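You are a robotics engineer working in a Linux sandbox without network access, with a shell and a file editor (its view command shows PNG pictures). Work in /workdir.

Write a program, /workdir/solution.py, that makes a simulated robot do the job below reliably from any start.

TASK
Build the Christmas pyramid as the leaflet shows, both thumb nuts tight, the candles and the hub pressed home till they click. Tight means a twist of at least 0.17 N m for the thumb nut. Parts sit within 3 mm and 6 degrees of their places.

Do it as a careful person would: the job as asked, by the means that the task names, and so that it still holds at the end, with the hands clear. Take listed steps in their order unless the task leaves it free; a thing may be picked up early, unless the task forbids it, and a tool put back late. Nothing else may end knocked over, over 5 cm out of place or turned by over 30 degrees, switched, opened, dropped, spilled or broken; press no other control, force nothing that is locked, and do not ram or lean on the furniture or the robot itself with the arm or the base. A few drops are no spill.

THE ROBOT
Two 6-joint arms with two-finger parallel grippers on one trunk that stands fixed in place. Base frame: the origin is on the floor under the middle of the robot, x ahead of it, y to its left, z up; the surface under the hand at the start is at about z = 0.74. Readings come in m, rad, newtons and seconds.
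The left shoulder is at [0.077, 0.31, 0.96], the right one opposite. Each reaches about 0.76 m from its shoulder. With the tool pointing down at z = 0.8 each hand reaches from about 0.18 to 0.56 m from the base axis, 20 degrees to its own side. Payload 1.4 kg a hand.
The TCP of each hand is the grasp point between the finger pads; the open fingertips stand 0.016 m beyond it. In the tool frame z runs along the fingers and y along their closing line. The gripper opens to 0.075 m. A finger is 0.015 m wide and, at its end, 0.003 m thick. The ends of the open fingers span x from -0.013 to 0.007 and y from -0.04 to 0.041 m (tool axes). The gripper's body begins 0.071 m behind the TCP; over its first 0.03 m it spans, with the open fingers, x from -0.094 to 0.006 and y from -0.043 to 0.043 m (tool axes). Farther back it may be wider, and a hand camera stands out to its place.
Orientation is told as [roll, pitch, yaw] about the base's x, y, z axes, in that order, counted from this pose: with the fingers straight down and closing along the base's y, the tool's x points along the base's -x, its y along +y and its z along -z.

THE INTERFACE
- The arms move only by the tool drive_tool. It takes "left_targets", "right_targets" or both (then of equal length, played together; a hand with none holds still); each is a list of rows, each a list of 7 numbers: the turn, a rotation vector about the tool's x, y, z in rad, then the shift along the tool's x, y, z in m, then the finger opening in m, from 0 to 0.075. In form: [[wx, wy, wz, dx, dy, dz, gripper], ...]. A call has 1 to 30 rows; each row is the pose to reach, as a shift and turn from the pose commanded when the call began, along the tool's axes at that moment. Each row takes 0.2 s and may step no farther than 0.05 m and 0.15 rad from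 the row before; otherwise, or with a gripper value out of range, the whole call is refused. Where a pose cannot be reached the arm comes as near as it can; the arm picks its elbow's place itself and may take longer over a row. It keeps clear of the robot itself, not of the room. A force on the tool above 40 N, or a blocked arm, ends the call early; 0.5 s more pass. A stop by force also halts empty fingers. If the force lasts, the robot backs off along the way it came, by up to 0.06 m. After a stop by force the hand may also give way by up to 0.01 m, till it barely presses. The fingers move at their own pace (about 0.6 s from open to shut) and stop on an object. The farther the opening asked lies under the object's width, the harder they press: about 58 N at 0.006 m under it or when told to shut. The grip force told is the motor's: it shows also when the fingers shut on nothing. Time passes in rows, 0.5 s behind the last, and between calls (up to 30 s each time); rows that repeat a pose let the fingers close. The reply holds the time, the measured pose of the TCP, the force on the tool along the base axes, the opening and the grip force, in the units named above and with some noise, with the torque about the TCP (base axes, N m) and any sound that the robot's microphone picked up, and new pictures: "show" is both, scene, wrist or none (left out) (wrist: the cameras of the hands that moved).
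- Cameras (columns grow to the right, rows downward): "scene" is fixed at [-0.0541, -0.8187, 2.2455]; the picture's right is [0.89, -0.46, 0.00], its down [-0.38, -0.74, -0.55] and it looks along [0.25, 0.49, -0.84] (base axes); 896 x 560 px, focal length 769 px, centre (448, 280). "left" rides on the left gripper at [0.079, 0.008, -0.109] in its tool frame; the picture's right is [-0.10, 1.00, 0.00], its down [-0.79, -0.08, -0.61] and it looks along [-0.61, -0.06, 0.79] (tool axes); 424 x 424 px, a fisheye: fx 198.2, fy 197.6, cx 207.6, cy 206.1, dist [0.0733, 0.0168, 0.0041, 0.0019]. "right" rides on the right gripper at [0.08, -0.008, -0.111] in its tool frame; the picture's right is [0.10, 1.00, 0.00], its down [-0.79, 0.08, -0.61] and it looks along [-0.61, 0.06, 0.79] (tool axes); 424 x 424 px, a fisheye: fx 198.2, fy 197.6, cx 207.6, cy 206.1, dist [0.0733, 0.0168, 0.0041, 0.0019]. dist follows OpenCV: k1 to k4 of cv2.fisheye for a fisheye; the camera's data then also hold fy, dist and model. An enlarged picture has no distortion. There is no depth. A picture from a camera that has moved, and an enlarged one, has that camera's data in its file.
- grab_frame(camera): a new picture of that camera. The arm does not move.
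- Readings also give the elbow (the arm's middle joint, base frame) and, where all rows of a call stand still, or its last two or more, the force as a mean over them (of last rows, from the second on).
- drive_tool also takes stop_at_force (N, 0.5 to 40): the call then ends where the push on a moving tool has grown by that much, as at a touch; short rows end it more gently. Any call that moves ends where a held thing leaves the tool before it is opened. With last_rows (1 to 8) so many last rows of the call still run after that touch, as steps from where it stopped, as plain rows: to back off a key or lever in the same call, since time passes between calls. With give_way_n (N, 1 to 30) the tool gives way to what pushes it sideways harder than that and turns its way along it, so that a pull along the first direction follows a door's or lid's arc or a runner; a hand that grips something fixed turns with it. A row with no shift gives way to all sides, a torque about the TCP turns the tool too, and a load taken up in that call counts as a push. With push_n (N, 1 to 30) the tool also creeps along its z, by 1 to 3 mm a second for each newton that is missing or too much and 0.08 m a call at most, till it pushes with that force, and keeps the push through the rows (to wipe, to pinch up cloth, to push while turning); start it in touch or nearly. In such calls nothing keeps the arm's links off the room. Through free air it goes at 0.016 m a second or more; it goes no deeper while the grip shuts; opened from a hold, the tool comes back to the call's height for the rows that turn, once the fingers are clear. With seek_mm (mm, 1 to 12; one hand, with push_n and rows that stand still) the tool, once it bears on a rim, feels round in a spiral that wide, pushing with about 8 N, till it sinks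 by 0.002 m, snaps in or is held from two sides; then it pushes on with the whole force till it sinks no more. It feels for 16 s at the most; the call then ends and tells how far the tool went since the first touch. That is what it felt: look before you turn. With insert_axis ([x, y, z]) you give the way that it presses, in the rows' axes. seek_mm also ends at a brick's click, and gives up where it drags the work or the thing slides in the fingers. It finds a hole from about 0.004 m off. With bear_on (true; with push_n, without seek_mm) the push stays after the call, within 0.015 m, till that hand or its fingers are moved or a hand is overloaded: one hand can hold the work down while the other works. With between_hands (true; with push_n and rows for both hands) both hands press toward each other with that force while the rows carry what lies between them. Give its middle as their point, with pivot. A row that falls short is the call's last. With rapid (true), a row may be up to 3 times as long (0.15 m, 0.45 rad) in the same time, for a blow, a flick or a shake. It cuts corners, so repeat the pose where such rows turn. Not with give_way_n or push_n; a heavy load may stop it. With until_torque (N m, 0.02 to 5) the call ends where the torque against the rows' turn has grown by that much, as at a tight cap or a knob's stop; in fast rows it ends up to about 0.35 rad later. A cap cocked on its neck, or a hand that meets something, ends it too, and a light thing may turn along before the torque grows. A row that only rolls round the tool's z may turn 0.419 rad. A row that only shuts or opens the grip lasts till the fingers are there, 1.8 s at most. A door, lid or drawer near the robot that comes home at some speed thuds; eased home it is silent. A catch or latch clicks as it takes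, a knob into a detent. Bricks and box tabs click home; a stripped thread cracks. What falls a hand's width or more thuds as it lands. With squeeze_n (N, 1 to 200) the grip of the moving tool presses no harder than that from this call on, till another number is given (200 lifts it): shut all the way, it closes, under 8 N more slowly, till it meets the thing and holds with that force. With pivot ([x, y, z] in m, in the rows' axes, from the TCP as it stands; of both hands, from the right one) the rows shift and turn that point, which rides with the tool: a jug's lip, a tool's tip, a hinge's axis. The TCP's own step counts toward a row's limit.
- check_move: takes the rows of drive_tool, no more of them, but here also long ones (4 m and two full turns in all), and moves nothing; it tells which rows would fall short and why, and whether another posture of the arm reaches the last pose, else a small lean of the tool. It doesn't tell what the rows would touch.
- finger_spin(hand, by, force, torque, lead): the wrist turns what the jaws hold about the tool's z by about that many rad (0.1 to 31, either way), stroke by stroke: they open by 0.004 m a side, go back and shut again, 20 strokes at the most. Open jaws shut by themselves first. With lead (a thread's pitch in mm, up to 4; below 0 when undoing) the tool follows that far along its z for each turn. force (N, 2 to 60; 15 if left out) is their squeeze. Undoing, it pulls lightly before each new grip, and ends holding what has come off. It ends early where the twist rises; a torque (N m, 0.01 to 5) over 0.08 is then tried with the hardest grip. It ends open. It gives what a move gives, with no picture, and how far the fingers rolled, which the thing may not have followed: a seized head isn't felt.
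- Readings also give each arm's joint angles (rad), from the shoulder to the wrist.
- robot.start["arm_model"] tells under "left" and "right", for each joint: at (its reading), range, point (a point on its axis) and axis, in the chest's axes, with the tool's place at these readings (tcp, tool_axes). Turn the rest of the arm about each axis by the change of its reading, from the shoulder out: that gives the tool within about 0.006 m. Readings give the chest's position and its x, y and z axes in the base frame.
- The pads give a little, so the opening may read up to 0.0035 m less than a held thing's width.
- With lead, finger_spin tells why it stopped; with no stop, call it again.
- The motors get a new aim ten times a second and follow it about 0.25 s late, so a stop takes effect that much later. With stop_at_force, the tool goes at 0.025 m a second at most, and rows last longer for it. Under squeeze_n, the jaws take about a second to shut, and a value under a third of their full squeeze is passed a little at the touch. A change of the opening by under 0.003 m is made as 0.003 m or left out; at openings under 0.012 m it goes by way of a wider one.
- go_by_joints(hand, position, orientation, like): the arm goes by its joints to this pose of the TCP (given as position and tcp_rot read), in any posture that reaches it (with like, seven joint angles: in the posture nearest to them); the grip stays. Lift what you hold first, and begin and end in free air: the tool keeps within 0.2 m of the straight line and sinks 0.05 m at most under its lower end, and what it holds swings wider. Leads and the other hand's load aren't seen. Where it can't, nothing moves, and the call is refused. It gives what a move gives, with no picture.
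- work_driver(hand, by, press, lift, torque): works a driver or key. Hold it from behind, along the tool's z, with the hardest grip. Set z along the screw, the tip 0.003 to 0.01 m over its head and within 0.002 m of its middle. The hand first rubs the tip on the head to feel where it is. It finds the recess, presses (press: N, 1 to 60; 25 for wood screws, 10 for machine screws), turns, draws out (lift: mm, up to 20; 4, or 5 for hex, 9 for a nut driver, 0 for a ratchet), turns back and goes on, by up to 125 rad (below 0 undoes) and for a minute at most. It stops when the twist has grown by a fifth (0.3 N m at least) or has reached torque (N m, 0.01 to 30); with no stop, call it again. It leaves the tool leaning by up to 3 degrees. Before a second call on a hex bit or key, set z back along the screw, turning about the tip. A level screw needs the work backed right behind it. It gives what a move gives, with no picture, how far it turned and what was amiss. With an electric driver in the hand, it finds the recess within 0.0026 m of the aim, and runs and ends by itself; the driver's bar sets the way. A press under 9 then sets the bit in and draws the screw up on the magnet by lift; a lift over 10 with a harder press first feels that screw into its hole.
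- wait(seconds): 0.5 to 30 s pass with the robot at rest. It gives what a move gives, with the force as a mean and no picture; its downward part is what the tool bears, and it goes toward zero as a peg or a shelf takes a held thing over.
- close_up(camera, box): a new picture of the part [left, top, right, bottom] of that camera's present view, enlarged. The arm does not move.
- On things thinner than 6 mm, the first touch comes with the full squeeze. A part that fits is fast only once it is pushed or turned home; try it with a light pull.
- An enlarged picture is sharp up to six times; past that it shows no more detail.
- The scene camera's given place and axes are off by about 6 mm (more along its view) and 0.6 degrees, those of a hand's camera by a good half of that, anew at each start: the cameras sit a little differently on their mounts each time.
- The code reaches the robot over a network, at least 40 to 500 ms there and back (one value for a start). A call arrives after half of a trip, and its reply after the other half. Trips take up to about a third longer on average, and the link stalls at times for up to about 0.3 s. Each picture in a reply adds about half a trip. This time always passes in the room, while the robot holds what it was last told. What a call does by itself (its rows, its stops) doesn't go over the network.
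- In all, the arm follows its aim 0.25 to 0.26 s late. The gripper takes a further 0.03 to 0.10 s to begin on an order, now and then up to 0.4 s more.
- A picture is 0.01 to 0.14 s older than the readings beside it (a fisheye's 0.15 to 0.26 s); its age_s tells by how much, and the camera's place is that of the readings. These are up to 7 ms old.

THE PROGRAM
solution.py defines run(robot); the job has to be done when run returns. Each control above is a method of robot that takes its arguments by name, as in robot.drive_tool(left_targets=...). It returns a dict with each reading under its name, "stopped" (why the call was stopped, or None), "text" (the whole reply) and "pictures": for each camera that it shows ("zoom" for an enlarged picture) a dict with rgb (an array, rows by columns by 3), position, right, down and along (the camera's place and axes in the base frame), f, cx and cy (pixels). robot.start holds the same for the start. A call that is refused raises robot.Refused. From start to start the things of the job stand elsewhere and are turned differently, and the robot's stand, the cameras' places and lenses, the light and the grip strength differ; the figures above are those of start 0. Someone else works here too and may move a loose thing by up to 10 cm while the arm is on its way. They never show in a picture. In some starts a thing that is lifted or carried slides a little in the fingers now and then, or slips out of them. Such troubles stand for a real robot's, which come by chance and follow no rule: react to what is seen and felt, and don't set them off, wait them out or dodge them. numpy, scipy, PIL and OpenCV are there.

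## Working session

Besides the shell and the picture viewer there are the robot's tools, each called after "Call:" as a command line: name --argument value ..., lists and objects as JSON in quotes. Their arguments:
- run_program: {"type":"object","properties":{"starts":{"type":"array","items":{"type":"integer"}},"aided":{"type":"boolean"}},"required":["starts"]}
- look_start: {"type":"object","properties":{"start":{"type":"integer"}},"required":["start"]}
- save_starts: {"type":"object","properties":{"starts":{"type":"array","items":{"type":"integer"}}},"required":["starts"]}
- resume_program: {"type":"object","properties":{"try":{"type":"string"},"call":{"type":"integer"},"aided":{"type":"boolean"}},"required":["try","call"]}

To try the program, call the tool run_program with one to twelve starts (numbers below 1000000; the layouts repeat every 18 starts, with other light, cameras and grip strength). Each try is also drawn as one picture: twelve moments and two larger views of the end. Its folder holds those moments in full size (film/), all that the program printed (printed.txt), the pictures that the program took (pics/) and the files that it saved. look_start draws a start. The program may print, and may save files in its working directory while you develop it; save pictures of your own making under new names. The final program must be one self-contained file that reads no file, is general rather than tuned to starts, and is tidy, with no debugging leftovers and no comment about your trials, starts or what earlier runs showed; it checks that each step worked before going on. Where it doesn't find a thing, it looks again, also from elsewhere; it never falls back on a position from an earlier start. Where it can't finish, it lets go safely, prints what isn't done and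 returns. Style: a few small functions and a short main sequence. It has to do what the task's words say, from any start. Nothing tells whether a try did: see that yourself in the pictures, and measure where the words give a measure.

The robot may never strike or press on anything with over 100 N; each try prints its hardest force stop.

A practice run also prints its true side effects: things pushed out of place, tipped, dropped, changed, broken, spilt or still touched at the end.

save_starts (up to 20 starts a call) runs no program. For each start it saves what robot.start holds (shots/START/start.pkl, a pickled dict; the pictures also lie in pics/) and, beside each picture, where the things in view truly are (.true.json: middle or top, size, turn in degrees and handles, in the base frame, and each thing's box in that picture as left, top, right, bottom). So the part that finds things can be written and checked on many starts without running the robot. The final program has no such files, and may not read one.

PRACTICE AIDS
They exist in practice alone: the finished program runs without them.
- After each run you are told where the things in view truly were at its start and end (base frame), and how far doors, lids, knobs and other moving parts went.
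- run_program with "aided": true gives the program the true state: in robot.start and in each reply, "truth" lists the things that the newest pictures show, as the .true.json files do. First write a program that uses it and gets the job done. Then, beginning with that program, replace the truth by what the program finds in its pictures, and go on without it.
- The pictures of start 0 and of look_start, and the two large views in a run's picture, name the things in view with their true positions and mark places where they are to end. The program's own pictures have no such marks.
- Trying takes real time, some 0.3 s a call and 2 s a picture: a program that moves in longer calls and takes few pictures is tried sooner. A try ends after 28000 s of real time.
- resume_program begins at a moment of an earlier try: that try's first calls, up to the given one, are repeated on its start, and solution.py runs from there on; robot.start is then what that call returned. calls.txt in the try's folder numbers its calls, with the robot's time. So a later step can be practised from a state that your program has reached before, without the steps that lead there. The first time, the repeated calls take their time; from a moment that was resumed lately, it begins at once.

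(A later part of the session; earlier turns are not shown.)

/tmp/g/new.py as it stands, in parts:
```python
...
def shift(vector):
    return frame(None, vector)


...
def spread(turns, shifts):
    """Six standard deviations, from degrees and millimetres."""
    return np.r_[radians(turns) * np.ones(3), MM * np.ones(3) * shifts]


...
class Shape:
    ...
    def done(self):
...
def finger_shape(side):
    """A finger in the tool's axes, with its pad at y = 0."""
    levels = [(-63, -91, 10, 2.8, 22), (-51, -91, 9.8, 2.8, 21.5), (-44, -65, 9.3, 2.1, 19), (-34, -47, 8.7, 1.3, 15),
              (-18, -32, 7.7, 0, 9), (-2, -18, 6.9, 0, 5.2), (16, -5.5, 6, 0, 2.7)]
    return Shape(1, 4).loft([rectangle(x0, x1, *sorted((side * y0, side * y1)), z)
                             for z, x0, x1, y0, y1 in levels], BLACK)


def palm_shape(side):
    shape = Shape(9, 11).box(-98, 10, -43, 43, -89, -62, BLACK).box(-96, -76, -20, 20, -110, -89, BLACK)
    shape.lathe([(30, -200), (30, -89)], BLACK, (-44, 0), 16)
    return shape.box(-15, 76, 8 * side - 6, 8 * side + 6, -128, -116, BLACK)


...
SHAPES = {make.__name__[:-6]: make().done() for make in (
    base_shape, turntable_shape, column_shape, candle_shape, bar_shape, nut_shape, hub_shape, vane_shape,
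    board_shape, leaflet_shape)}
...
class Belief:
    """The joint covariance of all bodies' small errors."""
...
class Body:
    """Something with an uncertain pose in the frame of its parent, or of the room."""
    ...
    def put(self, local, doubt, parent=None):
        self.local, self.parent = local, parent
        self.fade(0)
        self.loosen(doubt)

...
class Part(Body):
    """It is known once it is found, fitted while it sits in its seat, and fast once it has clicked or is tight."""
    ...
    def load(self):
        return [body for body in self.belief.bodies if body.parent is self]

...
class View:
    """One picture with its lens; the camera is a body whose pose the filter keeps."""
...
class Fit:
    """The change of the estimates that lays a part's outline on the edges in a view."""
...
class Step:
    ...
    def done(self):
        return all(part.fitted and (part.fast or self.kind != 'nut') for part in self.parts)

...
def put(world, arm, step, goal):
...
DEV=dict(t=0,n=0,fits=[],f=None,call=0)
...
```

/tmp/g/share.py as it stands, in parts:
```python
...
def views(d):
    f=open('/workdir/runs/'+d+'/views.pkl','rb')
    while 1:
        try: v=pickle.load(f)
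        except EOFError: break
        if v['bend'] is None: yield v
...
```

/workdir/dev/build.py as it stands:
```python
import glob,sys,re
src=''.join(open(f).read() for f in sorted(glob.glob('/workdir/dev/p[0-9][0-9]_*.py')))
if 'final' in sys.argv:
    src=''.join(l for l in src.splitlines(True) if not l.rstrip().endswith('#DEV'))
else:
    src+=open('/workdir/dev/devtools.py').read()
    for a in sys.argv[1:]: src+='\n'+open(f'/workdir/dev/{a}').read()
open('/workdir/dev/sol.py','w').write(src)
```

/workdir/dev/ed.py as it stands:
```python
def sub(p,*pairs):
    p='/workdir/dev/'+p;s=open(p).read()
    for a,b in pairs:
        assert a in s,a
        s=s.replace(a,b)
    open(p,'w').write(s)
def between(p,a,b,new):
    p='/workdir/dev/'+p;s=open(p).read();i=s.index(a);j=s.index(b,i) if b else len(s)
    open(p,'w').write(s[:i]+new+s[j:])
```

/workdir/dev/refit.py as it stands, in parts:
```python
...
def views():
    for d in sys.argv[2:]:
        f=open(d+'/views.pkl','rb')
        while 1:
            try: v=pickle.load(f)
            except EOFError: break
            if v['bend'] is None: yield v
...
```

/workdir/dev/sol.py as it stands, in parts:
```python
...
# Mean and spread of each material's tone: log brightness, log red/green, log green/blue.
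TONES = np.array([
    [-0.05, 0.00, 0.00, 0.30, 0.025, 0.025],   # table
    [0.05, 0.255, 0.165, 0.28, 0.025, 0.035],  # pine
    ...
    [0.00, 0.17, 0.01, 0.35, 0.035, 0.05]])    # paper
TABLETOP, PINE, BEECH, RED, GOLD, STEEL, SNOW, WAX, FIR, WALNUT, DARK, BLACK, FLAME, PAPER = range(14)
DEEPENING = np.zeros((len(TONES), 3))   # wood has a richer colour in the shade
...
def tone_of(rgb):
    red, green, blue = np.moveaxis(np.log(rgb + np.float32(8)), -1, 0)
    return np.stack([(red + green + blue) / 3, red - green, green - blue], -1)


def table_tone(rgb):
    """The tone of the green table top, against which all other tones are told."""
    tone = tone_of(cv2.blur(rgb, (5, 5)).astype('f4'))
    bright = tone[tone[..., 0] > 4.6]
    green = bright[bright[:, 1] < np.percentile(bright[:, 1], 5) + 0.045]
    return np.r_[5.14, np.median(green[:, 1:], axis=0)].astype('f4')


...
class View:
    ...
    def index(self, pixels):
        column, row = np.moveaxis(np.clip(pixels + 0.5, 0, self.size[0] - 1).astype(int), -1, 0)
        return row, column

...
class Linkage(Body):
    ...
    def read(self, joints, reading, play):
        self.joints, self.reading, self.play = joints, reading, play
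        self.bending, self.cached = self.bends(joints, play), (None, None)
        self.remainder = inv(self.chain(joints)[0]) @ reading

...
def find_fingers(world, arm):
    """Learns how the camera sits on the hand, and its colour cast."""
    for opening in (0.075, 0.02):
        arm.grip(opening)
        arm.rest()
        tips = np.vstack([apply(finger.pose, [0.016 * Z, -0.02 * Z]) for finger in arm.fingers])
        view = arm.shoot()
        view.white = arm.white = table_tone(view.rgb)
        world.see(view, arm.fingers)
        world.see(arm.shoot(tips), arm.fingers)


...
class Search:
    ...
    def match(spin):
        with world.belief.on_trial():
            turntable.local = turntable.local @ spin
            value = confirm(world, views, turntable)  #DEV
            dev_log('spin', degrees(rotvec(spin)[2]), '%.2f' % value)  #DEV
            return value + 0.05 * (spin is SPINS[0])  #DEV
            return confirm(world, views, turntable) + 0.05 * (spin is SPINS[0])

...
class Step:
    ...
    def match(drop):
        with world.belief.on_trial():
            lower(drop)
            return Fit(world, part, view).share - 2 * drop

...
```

```bash
mkdir -p /tmp/k; cd /workdir/dev; cp -r . /tmp/k/src_before; cat > /tmp/k/e15.py <<'E'
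from ed import *
sub('p05_vision.py',("""    bright = tone[tone[..., 0] > 4.6]
    green = bright[bright[:, 1] < np.percentile(bright[:, 1], 5) + 0.045]
    return np.r_[5.14, np.median(green[:, 1:], axis=0)].astype('f4')
""","""    bright = tone[tone[..., 0] > np.percentile(tone[..., 0], 85) - 0.65]
    return np.median(bright[bright[:, 1] < np.percentile(bright[:, 1], 5) + 0.045], axis=0)
"""))
E
PYTHONPATH=/workdir/dev python3 /tmp/k/e15.py; python3 build.py; cp sol.py /tmp/k/new.py; cd /tmp/k; cat > t1.py <<'E'
import glob
exec(open('new.py').read())
def old_tone(rgb):
    tone = tone_of(cv2.blur(rgb, (5, 5)).astype('f4'));bright = tone[tone[..., 0] > 4.6]
    green = bright[bright[:, 1] < np.percentile(bright[:, 1], 5) + 0.045]
    return np.r_[5.14, np.median(green[:, 1:], axis=0)]
np.set_printoptions(precision=3)
R=[]
for d in sorted(glob.glob('/workdir/runs/04[025]*')+glob.glob('/workdir/runs/039*')):
    V=[]
    for side in('left','right'):
        fs=sorted(glob.glob(d+f'/pics/*_{side}.png'))[1:]
        for f in fs:
            rgb=cv2.imread(f)[...,::-1].copy();n,o=table_tone(rgb),old_tone(rgb);R.append(np.r_[n[0],n[1:]-o[1:]]);V.append('%s%.2f'%(side[0],n[0]))
    if len(V)>4 or min(float(v[1:]) for v in V)<4.95: print(d[-12:],*V)
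print(len(R));print(np.percentile(R,[0,2,10,50,90,98,100],axis=0))
E
python3 t1.py
```

```text
039_start117 l5.08 l5.05 l5.05 l5.05 l5.04 l5.05 l5.01 l5.10 l5.06 l5.09 l5.09 l4.98 l5.06 l5.04 l5.01 l5.05 l4.99 l5.09 l5.02 l5.02 l5.06 l5.07 l5.05 l5.07 r5.30 r5.22 r5.20 r5.17 r5.20 r5.21 r5.11 r5.29 r5.25 r5.22 r5.22 r5.12 r5.23 r5.18 r5.13 r5.21 r5.18 r5.25 r5.23 r5.16 r5.20 r5.23 r5.16 r5.16
039_start118 l5.14 l5.10 l5.16 l5.08 l4.99 l5.07 l5.11 l5.13 l5.14 l5.04 l5.04 l5.09 l5.09 l5.09 l5.10 l5.07 r5.33 r5.26 r5.24 r5.29 r5.26 r5.21 r5.12 r5.26 r5.24 r5.22 r5.23 r5.22 r5.26 r5.14 r5.09 r5.24
039_start119 l5.23 l5.15 l5.17 l5.13 l5.17 l5.20 l5.21 l5.24 l5.18 l5.14 l5.16 l5.10 l5.13 l5.12 l5.20 l5.19 r5.21 r5.23 r5.12 r5.13 r5.17 r5.14 r5.07 r5.15 r5.25 r5.20 r5.17 r5.13 r5.12 r5.15 r5.08 r5.11
039_start120 l5.10 l5.23 l5.09 l5.06 l5.00 l5.14 l5.15 l5.06 l5.13 l5.16 l5.15 l5.12 l5.00 l5.16 l5.09 l5.09 r5.26 r5.21 r5.25 r5.27 r5.21 r5.26 r5.21 r5.16 r5.23 r5.25 r5.21 r5.20 r5.28 r5.24 r5.24 r5.32
039_start121 l5.20 l5.18 l5.25 l5.19 l5.21 l5.18 l5.18 l5.27 l5.24 l5.22 l5.17 l5.11 l5.18 l5.19 l5.24 l5.32 r5.23 r5.23 r5.20 r5.19 r5.16 r5.11 r5.08 r5.22 r5.14 r5.21 r5.12 r5.19 r5.24 r5.23 r5.14 r5.04
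039_start122 l5.09 l5.13 l5.07 l5.16 l5.15 l5.05 l5.04 l5.11 l4.99 l5.13 l5.14 l5.04 l5.14 l5.09 l5.11 l5.23 r5.19 r5.15 r5.13 r5.24 r5.15 r5.21 r5.20 r5.22 r5.24 r5.24 r5.11 r5.14 r5.17 r5.19 r5.18 r5.27
039_start123 l5.18 l5.22 l5.12 l5.10 l5.08 l5.10 l5.04 l5.08 l5.25 l5.15 l5.07 l5.18 l5.13 l5.08 l5.12 l5.08 l5.20 l5.15 l5.09 l5.21 l5.12 l5.12 l5.10 l5.09 l5.26 l5.19 l5.09 l5.06 l5.09 l5.16 l5.29 l5.17 r5.31 r5.27 r5.31 r5.21 r5.27 r5.27 r5.17 r5.14 r5.30 r5.32 r5.23 r5.17 r5.20 r5.15 r5.12 r5.23 r5.25 r5.32 r5.24 r5.18 r5.22 r5.29 r5.29 r5.31 r5.19 r5.22 r5.24 r5.18 r5.28 r5.25 r5.19 r5.27
039_start124 l5.10 l5.16 l5.08 l5.03 l5.00 l5.16 l5.08 l5.15 l5.13 l5.14 l5.06 l5.17 l5.03 l5.02 l5.10 l5.08 r5.18 r5.23 r5.26 r5.22 r5.23 r5.22 r5.17 r5.24 r5.23 r5.25 r5.27 r5.16 r5.20 r5.13 r5.23 r5.31
039_start125 l5.19 l5.08 l5.19 l5.07 l5.07 l5.06 l5.17 l5.12 l5.09 l5.08 l5.10 l5.04 l4.99 l5.10 l5.15 l5.08 r5.41 r5.33 r5.37 r5.40 r5.39 r5.48 r5.33 r5.42 r5.36 r5.34 r5.38 r5.35 r5.46 r5.40 r5.47 r5.36
039_start126 l5.09 l5.00 l5.00 l5.06 l4.98 l5.06 l5.11 l5.01 l5.00 l5.02 l4.97 l5.02 l5.07 l5.03 l5.12 l5.03 r5.14 r5.19 r5.06 r5.18 r5.11 r5.13 r5.07 r5.05 r5.18 r5.20 r5.11 r5.14 r5.12 r5.07 r5.07 r5.15
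039_start127 l5.11 l5.07 l4.98 l5.03 l5.03 l5.07 l5.15 l5.11 l5.07 l5.19 l5.09 l5.09 l5.09 l5.02 l5.17 l5.08 r5.19 r5.19 r5.17 r5.19 r5.24 r5.16 r5.13 r5.23 r5.21 r5.17 r5.15 r5.17 r5.16 r5.12 r5.16 r5.30
039_start128 l5.12 l5.03 l5.01 l5.02 l5.03 l5.07 l5.04 l5.04 l5.15 l5.04 l5.10 l5.00 l5.04 l5.07 l5.08 l5.03 r5.21 r5.20 r5.24 r5.23 r5.32 r5.22 r5.01 r5.22 r5.26 r5.15 r5.23 r5.14 r5.20 r5.24 r5.13 r5.23
040_start129 l5.04 l5.19 l5.15 l5.07 l5.05 l5.09 l5.12 l5.10 l5.14 l5.09 l5.06 l5.13 l5.07 l5.10 l5.12 l5.14 r5.12 r5.03 r5.03 r5.10 r5.06 r5.05 r4.97 r5.07 r5.16 r5.07 r5.01 r5.08 r4.95 r5.06 r4.96 r5.11
040_start130 l5.10 l5.19 l5.09 l5.03 l5.08 l5.04 l5.11 l5.05 l5.08 l5.08 l5.09 l5.01 l5.00 l5.10 l5.12 l5.15 r5.30 r5.18 r5.25 r5.19 r5.36 r5.29 r5.08 r5.27 r5.23 r5.31 r5.24 r5.20 r5.25 r5.21 r5.18 r5.38
040_start131 l5.11 l5.11 l5.10 l5.09 l5.09 l5.17 l5.10 l5.16 l5.19 l5.15 l5.13 l5.04 l5.10 l5.09 l5.14 l5.18 l5.07 l5.10 l5.15 l5.04 l5.14 l5.10 l5.11 l5.09 r5.23 r5.19 r5.21 r5.27 r5.14 r5.23 r5.06 r5.26 r5.22 r5.17 r5.19 r5.21 r5.14 r5.28 r5.15 r5.18 r5.17 r5.21 r5.29 r5.26 r5.18 r5.27 r5.26 r5.26
040_start132 l5.05 l5.00 l5.03 l4.96 l5.06 l5.03 l5.01 l5.05 l5.09 l5.01 l5.02 l4.97 l5.00 l5.03 l5.09 l4.95 l5.06 l4.94 l4.99 l5.14 l5.01 l5.06 l5.00 l5.05 r5.24 r5.29 r5.27 r5.24 r5.21 r5.25 r5.18 r5.14 r5.20 r5.16 r5.13 r5.19 r5.17 r5.21 r5.13 r5.20 r5.21 r5.10 r5.22 r5.17 r5.11 r5.12 r5.22 r5.25 r5.15
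040_start133 l5.18 l5.07 l5.10 l5.07 l5.07 l5.08 l5.09 l5.08 l5.09 l5.14 l5.12 l5.12 l5.13 l5.08 l5.17 l5.20 r5.16 r5.09 r5.13 r5.13 r5.07 r5.07 r5.08 r5.13 r5.19 r5.15 r5.23 r5.07 r5.04 r5.09 r5.06 r5.09
040_start134 l5.20 l5.20 l5.23 l5.17 l5.16 l5.16 l5.19 l5.21 l5.19 l5.12 l5.21 l5.21 l5.10 l5.18 l5.07 l5.23 r5.21 r5.18 r5.23 r5.18 r5.19 r5.23 r5.18 r5.22 r5.21 r5.25 r5.25 r5.25 r5.24 r5.22 r5.18 r5.30
040_start135 l4.83 l4.81 l4.81 l4.77 l4.75 l4.80 l4.82 l4.76 l4.83 l4.81 l4.79 l4.86 l4.82 l4.87 l4.91 l4.85 l4.73 l4.79 l4.76 l4.85 l4.73 l4.78 l4.88 l4.80 l4.79 l4.82 l4.87 l4.80 l4.83 l4.87 l4.81 l4.81 l4.87 l4.86 l4.82 l4.72 l4.74 l4.76 l4.87 l4.79 l4.71 l4.70 l4.82 l4.75 l4.77 l4.84 l4.87 l4.91 l4.75 l4.81 l4.76 l4.73 l4.78 l4.85 l4.90 l4.77 l4.81 l4.82 l4.78 l4.87 l4.69 l4.83 l4.79 l4.85 l4.88 l4.88 l4.81 l4.86 l4.89 l4.77 l4.89 l4.82 l4.87 l4.88 l4.80 l4.83 l4.76 l4.83 l4.85 l4.84 l4.84 l4.84 l4.79 l4.73 l4.84 l4.79 l4.85 l4.88 l4.82 l4.76 l4.81 l4.79 l4.74 l4.85 l4.81 l4.73 l5.02 l4.80 l4.81 l4.78 l4.80 l4.80 l4.83 l4.88 l4.86 l4.80 l4.71 l4.86 l4.77 l4.78 l4.78 r5.23 r5.19 r5.14 r5.23 r5.16 r5.18 r5.09 r5.10 r5.23 r5.20 r5.23 r5.05 r5.13 r5.07 r5.20 r5.25 r5.16 r5.09 r5.23 r5.16 r5.12 r5.16 r5.08 r5.20 r5.18 r5.16 r5.16 r5.12 r5.15 r5.11 r5.12 r5.19 r5.19 r5.20 r5.12 r5.15 r5.17 r5.11 r5.16 r5.20 r5.09 r5.19 r5.20 r5.13 r5.12 r5.11 r5.14 r5.18 r5.19 r5.23 r5.18 r5.22 r5.17 r5.20 r5.20 r5.16 r5.15 r5.11 r5.15 r5.09 r5.12 r5.08 r5.15 r5.12 r5.21 r5.16 r5.17 r5.16 r5.17 r5.19 r5.22 r5.13 r5.17 r5.21 r5.18 r5.21 r5.16 r5.08 r5.17 r5.14 r5.14 r5.22 r5.17 r5.18 r5.15 r5.13 r5.14 r5.13 r5.26 r5.18 r5.15 r5.14 r5.16 r5.16 r5.17 r5.09 r5.17 r5.17 r5.13 r5.22 r5.19 r5.13 r5.08 r5.18 r5.11 r5.18 r5.21 r5.13 r5.12 r5.18
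040_start136 l5.04 l4.98 l4.91 l4.98 l4.99 l5.01 l4.99 l4.99 l4.95 l4.97 l4.93 l5.03 l5.03 l5.08 l5.06 l5.00 r5.25 r5.33 r5.25 r5.17 r5.28 r5.23 r5.14 r5.22 r5.24 r5.18 r5.28 r5.24 r5.23 r5.35 r5.17 r5.21
040_start137 l5.13 l5.18 l5.09 l5.18 l5.06 l5.25 l5.11 l5.17 l5.15 l5.24 l5.08 l5.12 l5.08 l5.12 l5.20 l5.16 r5.35 r5.28 r5.22 r5.24 r5.14 r5.23 r5.13 r5.26 r5.32 r5.22 r5.24 r5.16 r5.17 r5.14 r5.20 r5.16
040_start138 l5.12 l5.17 l5.14 l5.12 l5.20 l5.18 l5.29 l5.18 l5.18 l5.11 l5.21 l5.17 l5.12 l5.25 l5.20 l5.23 r5.25 r5.21 r5.19 r5.22 r5.16 r5.21 r5.14 r5.26 r5.20 r5.21 r5.17 r5.22 r5.21 r5.22 r5.21 r5.21
040_start139 l5.03 l5.08 l5.05 l5.00 l4.98 l5.06 l5.05 l5.14 l5.06 l5.08 l5.14 l5.08 l5.00 l5.10 l5.11 l5.09 r5.32 r5.22 r5.27 r5.20 r5.39 r5.26 r5.14 r5.22 r5.36 r5.28 r5.20 r5.36 r5.26 r5.36 r5.22 r5.40
040_start140 l5.38 l5.21 l5.27 l5.25 l5.19 l5.27 l5.22 l5.24 l5.32 l5.36 l5.27 l5.28 l5.27 l5.29 l5.29 l5.26 l5.20 l5.26 l5.18 l5.22 l5.20 l5.22 l5.32 l5.18 r5.30 r5.19 r5.22 r5.12 r5.18 r5.09 r5.11 r5.21 r5.27 r5.25 r5.30 r5.26 r5.17 r5.20 r5.18 r5.22 r5.26 r5.27 r5.22 r5.21 r5.23 r5.17 r5.19 r5.30
042_start180 l5.15 l5.02 l5.01 l5.12 l5.11 l5.07 l5.06 l5.04 l4.97 l5.07 l5.11 l4.97 l5.03 l5.13 l4.98 l5.13 r5.28 r5.12 r5.22 r5.19 r5.16 r5.19 r5.14 r5.15 r5.20 r5.24 r5.21 r5.23 r5.10 r5.12 r5.05 r5.11
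042_start181 l5.07 l5.10 l5.07 l5.04 l5.09 l5.04 l5.04 l5.08 l5.06 l5.07 l5.05 l5.04 l5.12 l5.10 l5.10 l5.07 r5.29 r5.30 r5.14 r5.21 r5.27 r5.24 r5.22 r5.23 r5.33 r5.33 r5.18 r5.25 r5.24 r5.24 r5.27 r5.21
042_start182 l5.18 l5.15 l5.17 l5.21 l5.15 l5.00 l5.13 l5.10 l5.12 l5.10 l5.15 l5.16 l5.09 l5.11 l5.22 l5.22 r5.22 r5.16 r5.20 r5.10 r5.18 r5.17 r5.08 r5.21 r5.21 r5.23 r5.19 r5.16 r5.15 r5.12 r5.12 r5.08
042_start183 l5.17 l5.12 l5.11 l5.02 l5.12 l5.14 l5.14 l5.20 l5.27 l5.17 l5.11 l5.07 l5.16 l5.04 l5.20 l5.19 r5.27 r5.28 r5.14 r5.21 r5.27 r5.19 r5.19 r5.25 r5.26 r5.26 r5.18 r5.16 r5.25 r5.22 r5.28 r5.22
042_start184 l5.12 l5.07 l5.10 l5.08 l5.14 l5.02 l4.98 l5.07 l5.16 l5.04 l5.05 l5.03 l5.06 l4.99 l5.18 l5.05 r5.34 r5.27 r5.26 r5.31 r5.36 r5.25 r5.20 r5.22 r5.28 r5.42 r5.24 r5.27 r5.35 r5.35 r5.17 r5.32
042_start185 l5.23 l5.23 l5.19 l5.18 l5.21 l5.16 l5.20 l5.30 l5.31 l5.28 l5.22 l5.19 l5.15 l5.18 l5.15 l5.25 r5.22 r5.13 r5.14 r5.20 r5.22 r5.23 r5.16 r5.19 r5.22 r5.26 r5.20 r5.17 r5.21 r5.23 r5.08 r5.25
042_start186 l4.69 l4.66 l4.68 l4.68 l4.60 l4.58 l4.59 l4.61 l4.63 l4.61 l4.60 l4.60 l4.78 l4.67 l4.57 l4.59 l4.73 l4.57 l4.61 l4.67 l4.74 l4.57 l4.67 l4.71 l4.63 l4.72 l4.64 l4.61 l4.68 l4.61 l4.73 l4.67 l4.67 l4.68 l4.62 l4.71 l4.71 l4.72 l4.65 l4.60 l4.70 l4.69 l4.61 l4.63 l4.65 l4.70 l4.69 l4.66 l4.71 l4.60 l4.66 l4.60 l4.70 l4.72 l4.71 l4.65 l4.62 l4.67 l4.69 l4.68 l4.67 l4.68 l4.69 l4.70 l4.61 l4.73 l4.52 l4.64 l4.60 l4.70 l4.68 l4.65 l4.71 l4.66 l4.60 l4.65 l4.71 l4.64 l4.68 l4.74 l4.58 l4.76 l4.72 l4.58 l4.72 l4.55 r5.17 r5.17 r5.13 r5.08 r5.10 r5.13 r5.12 r5.12 r5.08 r5.05 r5.14 r5.12 r5.14 r5.03 r5.01 r5.10 r5.12 r5.23 r5.14 r5.10 r5.09 r5.16 r5.14 r5.09 r5.10 r5.09 r5.08 r5.04 r5.14 r5.15 r5.08 r5.09 r5.19 r5.01 r5.14 r5.16 r5.14 r5.10 r5.11 r5.08 r5.20 r5.05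 r5.05 r5.12 r5.12 r5.16 r5.06 r5.14 r5.09 r5.05 r5.15 r5.14 r5.09 r5.14 r5.16 r5.12 r5.13 r5.04 r5.03 r5.13 r5.16 r5.08 r5.11 r5.15 r5.09 r5.16 r5.07 r5.02 r5.14 r5.05 r5.13 r5.16 r5.18 r5.13 r5.03 r5.15 r5.15 r5.07 r5.18 r5.13 r5.18 r5.06 r5.11 r5.14 r5.12 r5.09 r5.21
042_start187 l5.18 l5.18 l5.20 l5.10 l5.09 l5.14 l5.08 l5.22 l5.16 l5.12 l5.16 l5.10 l5.09 l5.04 l5.09 l5.20 r5.14 r5.01 r5.03 r5.01 r5.02 r5.03 r4.98 r5.04 r5.06 r5.12 r5.05 r5.07 r5.08 r4.96 r5.05 r5.04
042_start188 l5.07 l5.09 l4.95 l5.01 l5.01 l5.12 l5.13 l5.10 l5.11 l5.08 l5.06 l5.06 l5.06 l5.02 l5.07 l5.08 r5.24 r5.23 r5.31 r5.15 r5.25 r5.21 r5.12 r5.29 r5.28 r5.17 r5.25 r5.15 r5.30 r5.18 r5.19 r5.38
042_start189 l5.11 l5.12 l4.97 l5.02 l5.04 l5.08 l5.06 l5.05 l5.11 l5.06 l4.97 l5.05 l5.04 l5.08 l5.11 l5.02 r5.29 r5.24 r5.22 r5.25 r5.15 r5.27 r5.19 r5.23 r5.25 r5.19 r5.29 r5.22 r5.16 r5.23 r5.24 r5.32
042_start190 l5.14 l5.11 l5.08 l5.01 l5.07 l5.02 l5.13 l5.15 l5.01 l5.06 l5.04 l5.13 l5.10 l5.10 l5.08 l5.12 r5.45 r5.38 r5.35 r5.31 r5.42 r5.34 r5.32 r5.41 r5.45 r5.38 r5.38 r5.40 r5.45 r5.37 r5.37 r5.43
042_start191 l5.15 l5.20 l5.10 l5.04 l5.13 l5.06 l5.10 l5.11 l5.12 l5.16 l5.18 l5.12 l5.06 l5.16 l5.12 l5.07 l5.10 l5.06 l5.06 l5.08 l5.04 l5.05 l5.12 l5.13 l5.18 l5.17 l5.14 l5.09 l5.06 l5.15 l5.11 l5.20 l5.14 l5.13 l5.14 l5.15 l5.10 l5.06 l5.10 l5.14 l5.17 l5.08 l5.18 l4.99 l5.09 l5.10 l5.09 l5.12 l5.08 l5.13 l5.08 l5.07 l5.10 l5.09 l5.15 l5.13 l5.22 l5.09 l5.15 l5.08 l4.96 l5.11 l5.08 l5.12 l5.13 l5.18 l5.11 l5.09 l5.20 l5.07 l5.10 l5.16 r5.26 r5.17 r5.21 r5.23 r5.18 r5.10 r5.08 r5.23 r5.20 r5.23 r5.24 r5.16 r5.25 r5.11 r5.01 r5.23 r5.23 r5.26 r5.13 r5.19 r5.26 r5.16 r5.14 r5.21 r5.22 r5.20 r5.13 r5.27 r5.21 r5.21 r5.13 r5.20 r5.22 r5.23 r5.22 r5.22 r5.23 r5.18 r5.04 r5.21 r5.22 r5.21 r5.19 r5.25 r5.20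 r5.14 r5.07 r5.24 r5.26 r5.19 r5.26 r5.13 r5.25 r5.20 r5.08 r5.29 r5.13 r5.13 r5.22 r5.23 r5.24 r5.16 r5.11 r5.14 r5.28 r5.19 r5.20 r5.21 r5.18 r5.16 r5.07 r5.21
045_start180 l5.15 l5.02 l5.01 l5.11 l5.11 l5.07 l5.06 l5.04 l5.02 l5.08 l5.07 l5.08 l5.08 l5.06 l5.10 l5.08 l5.06 l5.08 l5.03 l4.99 l5.08 l5.18 l5.13 l5.15 r5.28 r5.12 r5.22 r5.19 r5.16 r5.19 r5.14 r5.15 r5.14 r5.18 r5.24 r5.24 r5.19 r5.18 r5.24 r5.22 r5.27 r5.16 r5.14 r5.10 r5.14 r5.10 r5.01 r5.09
045_start181 l5.07 l5.10 l5.07 l5.04 l5.09 l4.93 l4.98 l4.99 l5.12 l5.14 l5.10 l5.06 l5.09 l4.99 l5.14 l5.09 l5.11 l5.08 l5.18 l4.99 l5.02 l5.10 l5.15 l5.04 l5.07 l5.06 l5.01 l4.99 l5.01 l5.03 l5.09 l5.10 r5.29 r5.22 r5.23 r5.22 r5.26 r5.19 r5.16 r5.24 r5.22 r5.33 r5.29 r5.24 r5.19 r5.16 r5.16 r5.21 r5.19 r5.32 r5.26 r5.20 r5.23 r5.28 r5.17 r5.25 r5.25 r5.18 r5.24 r5.23 r5.22 r5.13 r5.07 r5.29
045_start182 l5.18 l5.15 l5.17 l5.21 l5.15 l5.00 l5.13 l5.10 l5.19 l5.08 l5.10 l5.17 l5.16 l5.08 l5.13 l5.23 l5.17 l5.09 l5.17 l5.10 l5.20 l5.05 l5.12 l5.14 r5.22 r5.16 r5.20 r5.11 r5.18 r5.17 r5.08 r5.21 r5.20 r5.19 r5.11 r5.13 r5.15 r5.20 r5.11 r5.26 r5.18 r5.14 r5.15 r5.11 r5.11 r5.12 r5.11 r5.18
045_start183 l5.17 l5.12 l5.11 l5.03 l5.12 l5.14 l5.14 l5.20 l5.14 l5.10 l5.18 l5.18 l5.09 l5.07 l5.13 l5.07 l5.12 l5.21 l5.15 l5.14 l5.14 l5.19 l5.10 l5.08 r5.27 r5.28 r5.14 r5.21 r5.27 r5.19 r5.18 r5.25 r5.31 r5.24 r5.15 r5.13 r5.16 r5.17 r5.23 r5.20 r5.25 r5.20 r5.26 r5.16 r5.22 r5.20 r5.12 r5.21
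045_start184 l5.12 l5.06 l5.10 l5.08 l5.14 l5.01 l4.98 l5.07 l5.06 l5.09 l5.09 l5.02 l5.11 l4.89 l5.03 l5.23 l5.12 l5.09 l5.11 l5.00 l4.98 l5.05 l5.10 l5.15 r5.33 r5.27 r5.25 r5.31 r5.36 r5.25 r5.20 r5.21 r5.30 r5.38 r5.35 r5.34 r5.30 r5.28 r5.23 r5.24 r5.31 r5.25 r5.26 r5.28 r5.21 r5.35 r5.23 r5.33
045_start185 l5.23 l5.23 l5.19 l5.18 l5.21 l5.16 l5.20 l5.30 l5.23 l5.23 l5.20 l5.30 l5.22 l5.16 l5.19 l5.21 l5.26 l5.28 l5.28 l5.24 l5.21 l5.19 l5.27 l5.19 r5.23 r5.13 r5.14 r5.20 r5.22 r5.23 r5.16 r5.19 r5.22 r5.19 r5.19 r5.18 r5.22 r5.15 r5.19 r5.25 r5.16 r5.10 r5.10 r5.14 r5.27 r5.18 r5.14 r5.20
045_start186 l4.69 l4.65 l4.68 l4.65 l4.60 l4.63 l4.59 l4.61 l4.64 l4.61 l4.61 l4.59 l4.61 l4.59 l4.68 l4.59 l4.60 l4.61 l4.63 l4.74 l4.73 l4.66 l4.64 l4.61 l4.69 l4.67 l4.61 l4.63 l4.65 l4.72 l4.69 l4.70 l4.65 l4.63 l4.57 l4.63 l4.76 l4.66 l4.66 l4.67 l4.75 l4.68 l4.66 l4.65 l4.65 l4.72 l4.65 l4.71 l4.66 l4.69 l4.63 l4.66 l4.57 l4.64 r5.16 r5.17 r5.13 r5.08 r5.10 r5.13 r5.12 r5.12 r5.10 r5.14 r5.10 r5.18 r5.05 r5.06 r5.11 r5.13 r5.10 r5.09 r5.03 r5.15 r5.14 r5.10 r5.11 r5.08 r5.20 r5.04 r5.04 r5.12 r5.11 r5.16 r5.19 r5.12 r5.11 r5.10 r5.10 r5.09 r5.08 r5.20 r5.07 r5.08 r5.05 r5.13 r5.14 r5.12 r5.05 r5.19 r5.09 r5.08 r5.14 r5.13 r5.13 r5.11 r5.13 r5.18
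045_start187 l5.18 l5.18 l5.20 l5.10 l5.09 l5.14 l5.08 l5.22 l5.14 l5.16 l5.07 l5.12 l5.14 l5.07 l5.23 l5.23 l5.16 l5.12 l5.12 l5.07 l5.09 l5.09 l5.07 l5.15 l5.09 l5.08 l5.09 l5.17 l5.14 l5.18 l5.07 l5.16 l5.08 l5.10 l5.20 l5.13 l5.10 l5.14 l5.12 l5.20 l5.15 l5.17 l5.15 l5.05 l5.10 l5.10 l5.15 l5.19 l5.15 l5.14 l5.20 l5.07 l5.17 l5.08 l5.14 l5.15 l5.11 l5.13 l5.18 l5.10 l5.12 l5.13 l5.22 l5.20 l5.12 l5.15 l5.14 l5.11 l5.18 l5.15 l5.12 l5.14 r5.14 r5.01 r5.03 r5.01 r5.02 r5.03 r4.98 r5.04 r5.08 r5.11 r5.03 r5.05 r5.05 r5.07 r5.04 r5.02 r5.09 r5.05 r5.01 r5.01 r5.05 r5.04 r5.09 r5.14 r5.04 r5.08 r5.04 r5.03 r5.15 r5.07 r5.11 r5.14 r5.07 r5.08 r5.02 r5.01 r4.97 r5.05 r5.12 r5.08 r5.03 r5.09 r5.04 r4.99 r4.99 r5.12 r5.08 r5.05 r4.98 r5.02 r5.08 r4.97 r5.08 r5.16 r5.03 r5.12 r5.02 r5.06 r4.99 r5.04 r4.96 r5.14 r5.10 r5.05 r5.02 r5.05 r5.02 r4.95 r5.08 r5.06 r5.06 r5.03
045_start188 l5.07 l5.09 l4.95 l5.01 l5.02 l5.12 l5.13 l5.10 l5.03 l5.09 l5.09 l5.04 l5.00 l5.02 l5.04 l5.07 l5.08 l5.05 l5.05 l5.09 l4.99 l5.18 l5.07 l5.10 r5.24 r5.23 r5.31 r5.15 r5.25 r5.21 r5.12 r5.29 r5.28 r5.25 r5.29 r5.15 r5.29 r5.29 r5.10 r5.31 r5.21 r5.31 r5.17 r5.17 r5.23 r5.29 r5.08 r5.19
045_start189 l5.11 l5.12 l4.97 l5.01 l5.04 l5.08 l5.06 l5.05 l5.08 l5.09 l5.05 l5.18 l5.02 l5.19 l5.06 l5.04 l5.12 l5.09 l5.08 l5.16 l5.09 l4.98 l5.07 l5.01 r5.29 r5.24 r5.21 r5.24 r5.15 r5.27 r5.22 r5.22 r5.41 r5.18 r5.20 r5.25 r5.28 r5.26 r5.31 r5.23 r5.30 r5.20 r5.13 r5.25 r5.26 r5.22 r5.19 r5.28
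045_start190 l5.14 l5.11 l5.08 l5.01 l5.07 l5.02 l5.13 l5.15 l5.10 l5.11 l5.02 l5.08 l5.12 l5.02 l5.11 l5.13 l5.06 l5.05 l5.14 l5.05 l5.07 l5.13 l5.12 l5.09 r5.45 r5.38 r5.35 r5.31 r5.42 r5.34 r5.32 r5.41 r5.35 r5.38 r5.30 r5.41 r5.39 r5.42 r5.34 r5.43 r5.35 r5.43 r5.43 r5.37 r5.40 r5.35 r5.28 r5.42
045_start191 l5.15 l5.20 l5.10 l5.04 l5.13 l5.06 l5.10 l5.11 l5.07 l5.18 l5.13 l5.08 l5.02 l5.06 l5.17 l5.16 l5.11 l5.08 l5.18 l5.13 l5.16 l5.09 l5.13 l5.16 r5.26 r5.17 r5.21 r5.23 r5.18 r5.10 r5.08 r5.23 r5.21 r5.14 r5.23 r5.14 r5.20 r5.22 r5.20 r5.21 r5.34 r5.20 r5.18 r5.19 r5.20 r5.17 r5.18 r5.22
2439
[[ 4.52  -0.005 -0.001]
 [ 4.632 -0.    -0.   ]
 [ 4.884 -0.    -0.   ]
 [ 5.135  0.     0.   ]
 [ 5.258  0.     0.   ]
 [ 5.358  0.001  0.003]
 [ 5.478  0.003  0.013]]
```

```bash
cd /tmp/k; cat > t2.py <<'E'
import sys
exec(open('new.py').read());DEV['quiet']=1;dev_log=lambda *a:0
HAND={s:palm_shape(s).done() for s in(-1,1)};FING=[finger_shape(s).done() for s in(-1,1)]
class W: pass
def share(v,rgb,i,pose,doubt,white):
    w=W();w.belief=Belief();cam=Body(w.belief,v['cam'],np.zeros(6));p=Part(w.belief,v['parts'][i][0]);p.put(pose,doubt)
    view=View(dict(rgb=rgb,f=v['focal'][0],fy=v['focal'][1],cx=v['centre'][0]+.5,cy=v['centre'][1]+.5),cam,white)
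    rest=[(SHAPES[k],q) for j,(k,q,_) in enumerate(v['parts']) if j!=i]+[x for s,q,f in v['hands'] for x in[(HAND[s],q),*zip(FING,f)]]
    w.solids=lambda view:rest+[p.solid];f=Fit(w,p,view);return f.share,f.count
rng=np.random.default_rng(0)
for d in sys.argv[1:]:
    f=open('/workdir/runs/'+d+'/views.pkl','rb');level={};R={};n=0
    while n<150:
        try: v=pickle.load(f)
        except EOFError: break
        n+=1
        side=min(v['hands'],key=lambda h:norm(h[1][:3,3]-v['cam'][:3,3]))[0];rgb=cv2.imdecode(v['png'],1)
        if v['bend'] is not None: level.setdefault(side,table_tone(rgb));continue
        if n%2: continue
        c=[i for i,(k,p,fo) in enumerate(v['parts']) if fo]
        for i in rng.permutation(c)[:2]:
            k,p,_=v['parts'][i];old=np.asarray(v['white'],'f4');new=np.r_[level[side][0],old[1:]].astype('f4')
            a,cnt=share(v,rgb,i,p,spread(1,.7),old);b,_=share(v,rgb,i,p,spread(1,.7),new)
            t=rng.uniform(0,7);q=shift(.025*np.r_[cos(t),sin(t),0])@p
            da,c2=share(v,rgb,i,q,spread(5,3),old);db,_=share(v,rgb,i,q,spread(5,3),new)
            if cnt>25 and c2>25: R.setdefault(side,[]).append((a,b,da,db))
    for s,A in R.items():
        A=np.array(A);print(d,'LR'[s<0],'%.2f'%level[s][0],len(A),'true old/new p10',np.percentile(A[:,:2],10,axis=0),'p50',np.median(A[:,:2],0),'decoy p90',np.percentile(A[:,2:],90,axis=0),flush=True)
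E
(python3 t2.py 045_start186 041_start135 045_start190 045_start180 > a.txt & python3 t2.py 041_start141 041_start160 045_start184 045_start187 > b.txt; wait); cat a.txt b.txt; cat /tmp/setb.py | head -30; ls /tmp/f /tmp/g /tmp/h; grep -l "class FakeRobot" -r /workdir/dev /tmp/*.py /tmp/[a-z]/*.py 2>/dev/null
```

```text
045_start186 L 4.69 76 true old/new p10 [0.59 0.77] p50 [0.77 0.82] decoy p90 [0.56 0.58]
045_start186 R 5.16 7 true old/new p10 [0.66 0.66] p50 [0.71 0.69] decoy p90 [0.32 0.32]
041_start135 L 4.83 52 true old/new p10 [0.65 0.74] p50 [0.77 0.82] decoy p90 [0.38 0.4 ]
041_start135 R 5.23 39 true old/new p10 [0.77 0.73] p50 [0.83 0.81] decoy p90 [0.47 0.48]
045_start190 L 5.14 52 true old/new p10 [0.72 0.72] p50 [0.79 0.79] decoy p90 [0.37 0.39]
045_start190 R 5.45 21 true old/new p10 [0.77 0.75] p50 [0.82 0.8 ] decoy p90 [0.56 0.59]
045_start180 L 5.15 67 true old/new p10 [0.71 0.7 ] p50 [0.82 0.82] decoy p90 [0.53 0.54]
045_start180 R 5.28 23 true old/new p10 [0.75 0.72] p50 [0.83 0.82] decoy p90 [0.4  0.37]
041_start141 L 4.87 57 true old/new p10 [0.65 0.72] p50 [0.77 0.82] decoy p90 [0.43 0.48]
041_start141 R 5.20 39 true old/new p10 [0.71 0.71] p50 [0.79 0.78] decoy p90 [0.53 0.54]
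041_start160 L 5.02 49 true old/new p10 [0.72 0.75] p50 [0.81 0.81] decoy p90 [0.48 0.52]
041_start160 R 5.40 52 true old/new p10 [0.73 0.71] p50 [0.81 0.78] decoy p90 [0.67 0.6 ]
045_start184 L 5.12 55 true old/new p10 [0.75 0.76] p50 [0.82 0.82] decoy p90 [0.56 0.6 ]
045_start184 R 5.33 25 true old/new p10 [0.77 0.76] p50 [0.81 0.8 ] decoy p90 [0.42 0.42]
045_start187 L 5.18 58 true old/new p10 [0.7  0.68] p50 [0.8  0.79] decoy p90 [0.48 0.53]
045_start187 R 5.14 13 true old/new p10 [0.7 0.7] p50 [0.76 0.75] decoy p90 [0.73 0.72]
import sys,glob,os
import numpy as np, cv2
def num(f): return int(os.path.basename(f).split('_')[0])
run=sys.argv[1]
files=sorted(glob.glob(f'/workdir/runs/{run}/pics/*.png'),key=num)
kinds=[os.path.basename(f).split('_')[1][0] for f in files]
s=''.join(kinds)
import re
# a stock-taking begins with the finger views: lzlzrzrz
print(run,len(files),[(m.start(),num(files[m.start()])) for m in re.finditer('lzlzrzrz',s)])
/tmp/f:
A
B
a.txt
a0.txt
all.sh
b.txt
b0.txt
c.py
c2.py
c3.py
c4.py
c5.py
dev.log
g.py
l.py
p.py
q.py
q2.py
q3.py
q4.py
q5.py
r.py
rows.pkl
t.py
u.py
v.py
v001.jpg
v002.jpg
v003.jpg
v004.jpg
v005.jpg
v006.jpg
v007.jpg
v008.jpg
v009.jpg
v010.jpg
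v011.jpg
v012.jpg
v013.jpg
v014.jpg
v015.jpg
v016.jpg
v017.jpg
v018.jpg
v019.jpg
v020.jpg
v021.jpg
v022.jpg
v023.jpg
v024.jpg
v025.jpg
v026.jpg
v027.jpg
v028.jpg
v029.jpg
v030.jpg
v031.jpg
v032.jpg
v033.jpg
v034.jpg
v035.jpg
v036.jpg
v037.jpg
v038.jpg
v039.jpg
v040.jpg
v041.jpg
v042.jpg
v043.jpg
v044.jpg
v045.jpg
v046.jpg
v047.jpg
v048.jpg
v049.jpg
v050.jpg
v051.jpg
v052.jpg
v053.jpg
v054.jpg
v055.jpg
v056.jpg
v057.jpg
v058.jpg
v059.jpg
v060.jpg
v061.jpg
v062.jpg
v063.jpg
v064.jpg
v065.jpg
v066.jpg
v067.jpg
v068.jpg
v069.jpg
v070.jpg
v071.jpg
v072.jpg
views.pkl
w.py
w00.pkl
w01.pkl
w02.pkl
w03.pkl
w04.pkl
w05.pkl
w06.pkl
w07.pkl
w08.pkl
w09.pkl
w10.pkl
w11.pkl
w12.pkl
w13.pkl
w14.pkl
w15.pkl
w16.pkl
w17.pkl

/tmp/g:
a.py
chain.py
e5.py
e6.py
e7.py
e8.py
l8.py
n1.txt
n2.txt
new.py
o1.txt
o2.txt
old.py
r1.txt
r2.txt
real.py
rotor.py
s1.txt
s2.txt
share.py
top.py

/tmp/h:
e13.py
e14.py
far.py
far2.py
far3.py
rp.py
s42.py
s43.py
v001.jpg
v002.jpg
v003.jpg
v004.jpg
v005.jpg
v006.jpg
v007.jpg
v008.jpg
v009.jpg
v010.jpg
v011.jpg
v012.jpg
v013.jpg
v014.jpg
v015.jpg
v016.jpg
v017.jpg
v018.jpg
v019.jpg
v020.jpg
v021.jpg
v022.jpg
v023.jpg
v024.jpg
v025.jpg
v026.jpg
v027.jpg
v028.jpg
v029.jpg
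v030.jpg
v031.jpg
v032.jpg
v033.jpg
views.pkl
```

```bash
cd /workdir/dev; python3 - <<'E'
import re
s=open('p02_shapes.py').read()
a=s.index('TONES = np.array([');b=s.index('TABLETOP, PINE')
rows=[]
for l in s[a:b].split('\n')[1:-1]:
    m=re.match(r'\s+\[(-?[\d.]+)(,.*\](?:,|\]\)))\s+# (.*)',l)
    v=round(float(m[1])+0.05,2)+0.0
    rows.append(('    [%.2f%s'%(v,m[2]),m[3]))
w=max(len(r[0]) for r in rows)
s=s[:a]+'TONES = np.array([\n'+''.join(f'{r[0]:{w}}  # {r[1]}\n' for r in rows)+s[b:]
open('p02_shapes.py','w').write(s)
E
sed -n 5,23p p02_shapes.py; grep -n "def table_tone" -A6 p05_vision.py; sed -i 's/"""Learns how the camera sits on the hand, and its colour cast."""/"""Learns how the camera sits on the hand, its brightness and its colour cast."""/' p08_finder.py; grep -n "white" p*.py | cut -c1-150
python3 build.py; cp sol.py /tmp/k/new.py; cd /tmp/k; sed -i "s/old=np.asarray(v\['white'\],'f4');/old=np.asarray(v['white'],'f4')-np.float32([.05,0,0]);/" t2.py; (python3 t2.py 045_start186 045_start190 > a.txt & python3 t2.py 041_start160 045_start184 > b.txt; wait); cat a.txt b.txt
cd /workdir/dev; python3 build.py final; cp sol.py final_046.py; cp sol.py ../solution.py; awk 'length>120' ../solution.py | wc -l; grep -n "dev_\|DEV\|degrees(" ../solution.py; wc -l ../solution.py; diff final_042.py final_046.py | grep -c '^[<>]'; python3 -c "
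exec(open('/workdir/solution.py').read());import cv2;t=table_tone(cv2.imread('/workdir/runs/042_start186/pics/008_left.png')[...,::-1].copy());print(t,t.dtype)"
```

```text
# Mean and spread of each material's tone: log brightness, log red/green, log green/blue.
TONES = np.array([
    [0.00, 0.00, 0.00, 0.30, 0.025, 0.025],    # table
    [0.10, 0.255, 0.165, 0.28, 0.025, 0.035],  # pine
    [-0.10, 0.375, 0.385, 0.32, 0.03, 0.06],   # beech
    [-1.05, 1.35, 0.05, 0.40, 0.35, 0.25],     # red
    [-0.45, 0.39, 0.95, 0.42, 0.06, 0.33],     # gold
    [-0.40, 0.19, 0.10, 0.42, 0.06, 0.10],     # steel
    [0.00, 0.16, -0.02, 0.30, 0.03, 0.04],     # snow
    [-0.15, 0.24, 0.11, 0.28, 0.035, 0.06],    # wax
    [-1.30, -0.60, 0.45, 0.35, 0.28, 0.17],    # fir
    [-0.65, 0.52, 0.52, 0.30, 0.07, 0.15],     # walnut
    [-1.35, 0.45, 0.35, 0.60, 0.45, 0.40],     # dark: burnt rims, holes
    [-1.55, 0.14, -0.03, 0.45, 0.12, 0.14],    # black
    [-0.10, 0.42, 0.70, 0.40, 0.10, 0.35],     # flame
    [0.05, 0.17, 0.01, 0.35, 0.035, 0.05]])    # paper
TABLETOP, PINE, BEECH, RED, GOLD, STEEL, SNOW, WAX, FIR, WALNUT, DARK, BLACK, FLAME, PAPER = range(14)
DEEPENING = np.zeros((len(TONES), 3))   # wood has a richer colour in the shade
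DEEPENING[[PINE, BEECH]] = (0, 0.07, 0.15), (0, 0.18, 0.55)
10:def table_tone(rgb):
11-    """The tone of the green table top, against which all other tones are told."""
12-    tone = tone_of(cv2.blur(rgb, (5, 5)).astype('f4'))
13-    bright = tone[tone[..., 0] > np.percentile(tone[..., 0], 85) - 0.65]
14-    return np.median(bright[bright[:, 1] < np.percentile(bright[:, 1], 5) + 0.045], axis=0)
15-
16-
p05_vision.py:25:    def __init__(self, picture, camera=None, white=0):
p05_vision.py:26:        self.camera, self.white, self.rgb = camera, white, picture['rgb']
p05_vision.py:39:        tone = tone_of(cv2.resize(self.smooth, None, fx=0.5, fy=0.5, interpolation=cv2.INTER_AREA)) - self.white
p05_vision.py:124:        tone = tone_of(rgb) - self.view.white
p06_arm.py:115:        self.lens, self.white = View(picture), 0
p06_arm.py:322:        return View(self.picture(None if points is None else self.box_round(points)), self.camera, self.white)
p08_finder.py:20:        view.white = arm.white = table_tone(view.rgb)
p08_finder.py:42:    views = [View(arm.picture(box), eye, arm.white) for box in boxes]
045_start186 L 4.69 77 true old/new p10 [0.6  0.76] p50 [0.77 0.82] decoy p90 [0.59 0.66]
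045_start186 R 5.16 7 true old/new p10 [0.66 0.66] p50 [0.71 0.69] decoy p90 [0.33 0.31]
045_start190 L 5.14 57 true old/new p10 [0.66 0.65] p50 [0.79 0.78] decoy p90 [0.44 0.47]
045_start190 R 5.45 20 true old/new p10 [0.77 0.63] p50 [0.81 0.79] decoy p90 [0.42 0.38]
041_start160 L 5.02 53 true old/new p10 [0.71 0.72] p50 [0.81 0.81] decoy p90 [0.47 0.47]
041_start160 R 5.40 53 true old/new p10 [0.75 0.68] p50 [0.82 0.77] decoy p90 [0.64 0.71]
045_start184 L 5.12 54 true old/new p10 [0.76 0.75] p50 [0.82 0.81] decoy p90 [0.42 0.42]
045_start184 R 5.33 25 true old/new p10 [0.78 0.72] p50 [0.82 0.79] decoy p90 [0.44 0.42]
0
2133 ../solution.py
49
[ 4.690001   -0.12188959  0.09811783] float32
```

```bash
cd /workdir/dev; python3 - <<'E'
import re
s=open('p02_shapes.py').read()
a=s.index('TONES = np.array([');b=s.index('TABLETOP, PINE')
rows=[]
for l in s[a:b].split('\n')[1:-1]:
    m=re.match(r'\s+\[(-?[\d.]+)(,.*\](?:,|\]\)))\s+# (.*)',l)
    v=round(float(m[1])-0.11,2)+0.0
    rows.append(('    [%.2f%s'%(v,m[2]),m[3]))
w=max(len(r[0]) for r in rows)
s=s[:a]+'TONES = np.array([\n'+''.join(f'{r[0]:{w}}  # {r[1]}\n' for r in rows)+s[b:]
s=s.replace("# Mean and spread of each material's tone: log brightness, log red/green, log green/blue.","# Mean and spread of each material's tone against the unshaded table: log brightness, log red/green, log green/blue.")
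open('p02_shapes.py','w').write(s)
E
sed -n 5,21p p02_shapes.py
python3 build.py; cp sol.py /tmp/k/new.py; cd /tmp/k; sed -i "s/-np.float32(\[.05,0,0\])/+np.float32([.06,0,0])/" t2.py; (python3 t2.py 045_start186 045_start190 041_start135 045_start180 > a.txt & python3 t2.py 041_start160 045_start184 041_start141 045_start187 > b.txt; wait); cat a.txt b.txt
```

```text
# Mean and spread of each material's tone against the unshaded table: log brightness, log red/green, log green/blue.
TONES = np.array([
    [-0.11, 0.00, 0.00, 0.30, 0.025, 0.025],    # table
    [-0.01, 0.255, 0.165, 0.28, 0.025, 0.035],  # pine
    [-0.21, 0.375, 0.385, 0.32, 0.03, 0.06],    # beech
    [-1.16, 1.35, 0.05, 0.40, 0.35, 0.25],      # red
    [-0.56, 0.39, 0.95, 0.42, 0.06, 0.33],      # gold
    [-0.51, 0.19, 0.10, 0.42, 0.06, 0.10],      # steel
    [-0.11, 0.16, -0.02, 0.30, 0.03, 0.04],     # snow
    [-0.26, 0.24, 0.11, 0.28, 0.035, 0.06],     # wax
    [-1.41, -0.60, 0.45, 0.35, 0.28, 0.17],     # fir
    [-0.76, 0.52, 0.52, 0.30, 0.07, 0.15],      # walnut
    [-1.46, 0.45, 0.35, 0.60, 0.45, 0.40],      # dark: burnt rims, holes
    [-1.66, 0.14, -0.03, 0.45, 0.12, 0.14],     # black
    [-0.21, 0.42, 0.70, 0.40, 0.10, 0.35],      # flame
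    [-0.06, 0.17, 0.01, 0.35, 0.035, 0.05]])    # paper
TABLETOP, PINE, BEECH, RED, GOLD, STEEL, SNOW, WAX, FIR, WALNUT, DARK, BLACK, FLAME, PAPER = range(14)
045_start186 L 4.69 76 true old/new p10 [0.59 0.77] p50 [0.77 0.82] decoy p90 [0.59 0.64]
045_start186 R 5.16 7 true old/new p10 [0.66 0.66] p50 [0.71 0.73] decoy p90 [0.32 0.33]
045_start190 L 5.14 56 true old/new p10 [0.67 0.69] p50 [0.79 0.8 ] decoy p90 [0.51 0.52]
045_start190 R 5.45 20 true old/new p10 [0.77 0.72] p50 [0.81 0.79] decoy p90 [0.43 0.43]
041_start135 L 4.83 52 true old/new p10 [0.65 0.76] p50 [0.74 0.8 ] decoy p90 [0.6  0.71]
041_start135 R 5.23 39 true old/new p10 [0.77 0.77] p50 [0.84 0.83] decoy p90 [0.49 0.47]
045_start180 L 5.15 65 true old/new p10 [0.7  0.71] p50 [0.83 0.83] decoy p90 [0.52 0.55]
045_start180 R 5.28 23 true old/new p10 [0.76 0.74] p50 [0.83 0.82] decoy p90 [0.66 0.42]
041_start160 L 5.02 53 true old/new p10 [0.71 0.74] p50 [0.81 0.81] decoy p90 [0.45 0.53]
041_start160 R 5.40 53 true old/new p10 [0.74 0.72] p50 [0.82 0.8 ] decoy p90 [0.64 0.6 ]
045_start184 L 5.12 55 true old/new p10 [0.75 0.76] p50 [0.81 0.82] decoy p90 [0.42 0.41]
045_start184 R 5.33 25 true old/new p10 [0.78 0.76] p50 [0.82 0.81] decoy p90 [0.45 0.44]
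041_start141 L 4.87 58 true old/new p10 [0.64 0.72] p50 [0.79 0.82] decoy p90 [0.42 0.51]
041_start141 R 5.20 37 true old/new p10 [0.72 0.72] p50 [0.79 0.79] decoy p90 [0.44 0.44]
045_start187 L 5.18 58 true old/new p10 [0.7  0.71] p50 [0.81 0.81] decoy p90 [0.48 0.5 ]
045_start187 R 5.14 13 true old/new p10 [0.7 0.7] p50 [0.76 0.77] decoy p90 [0.71 0.72]
```

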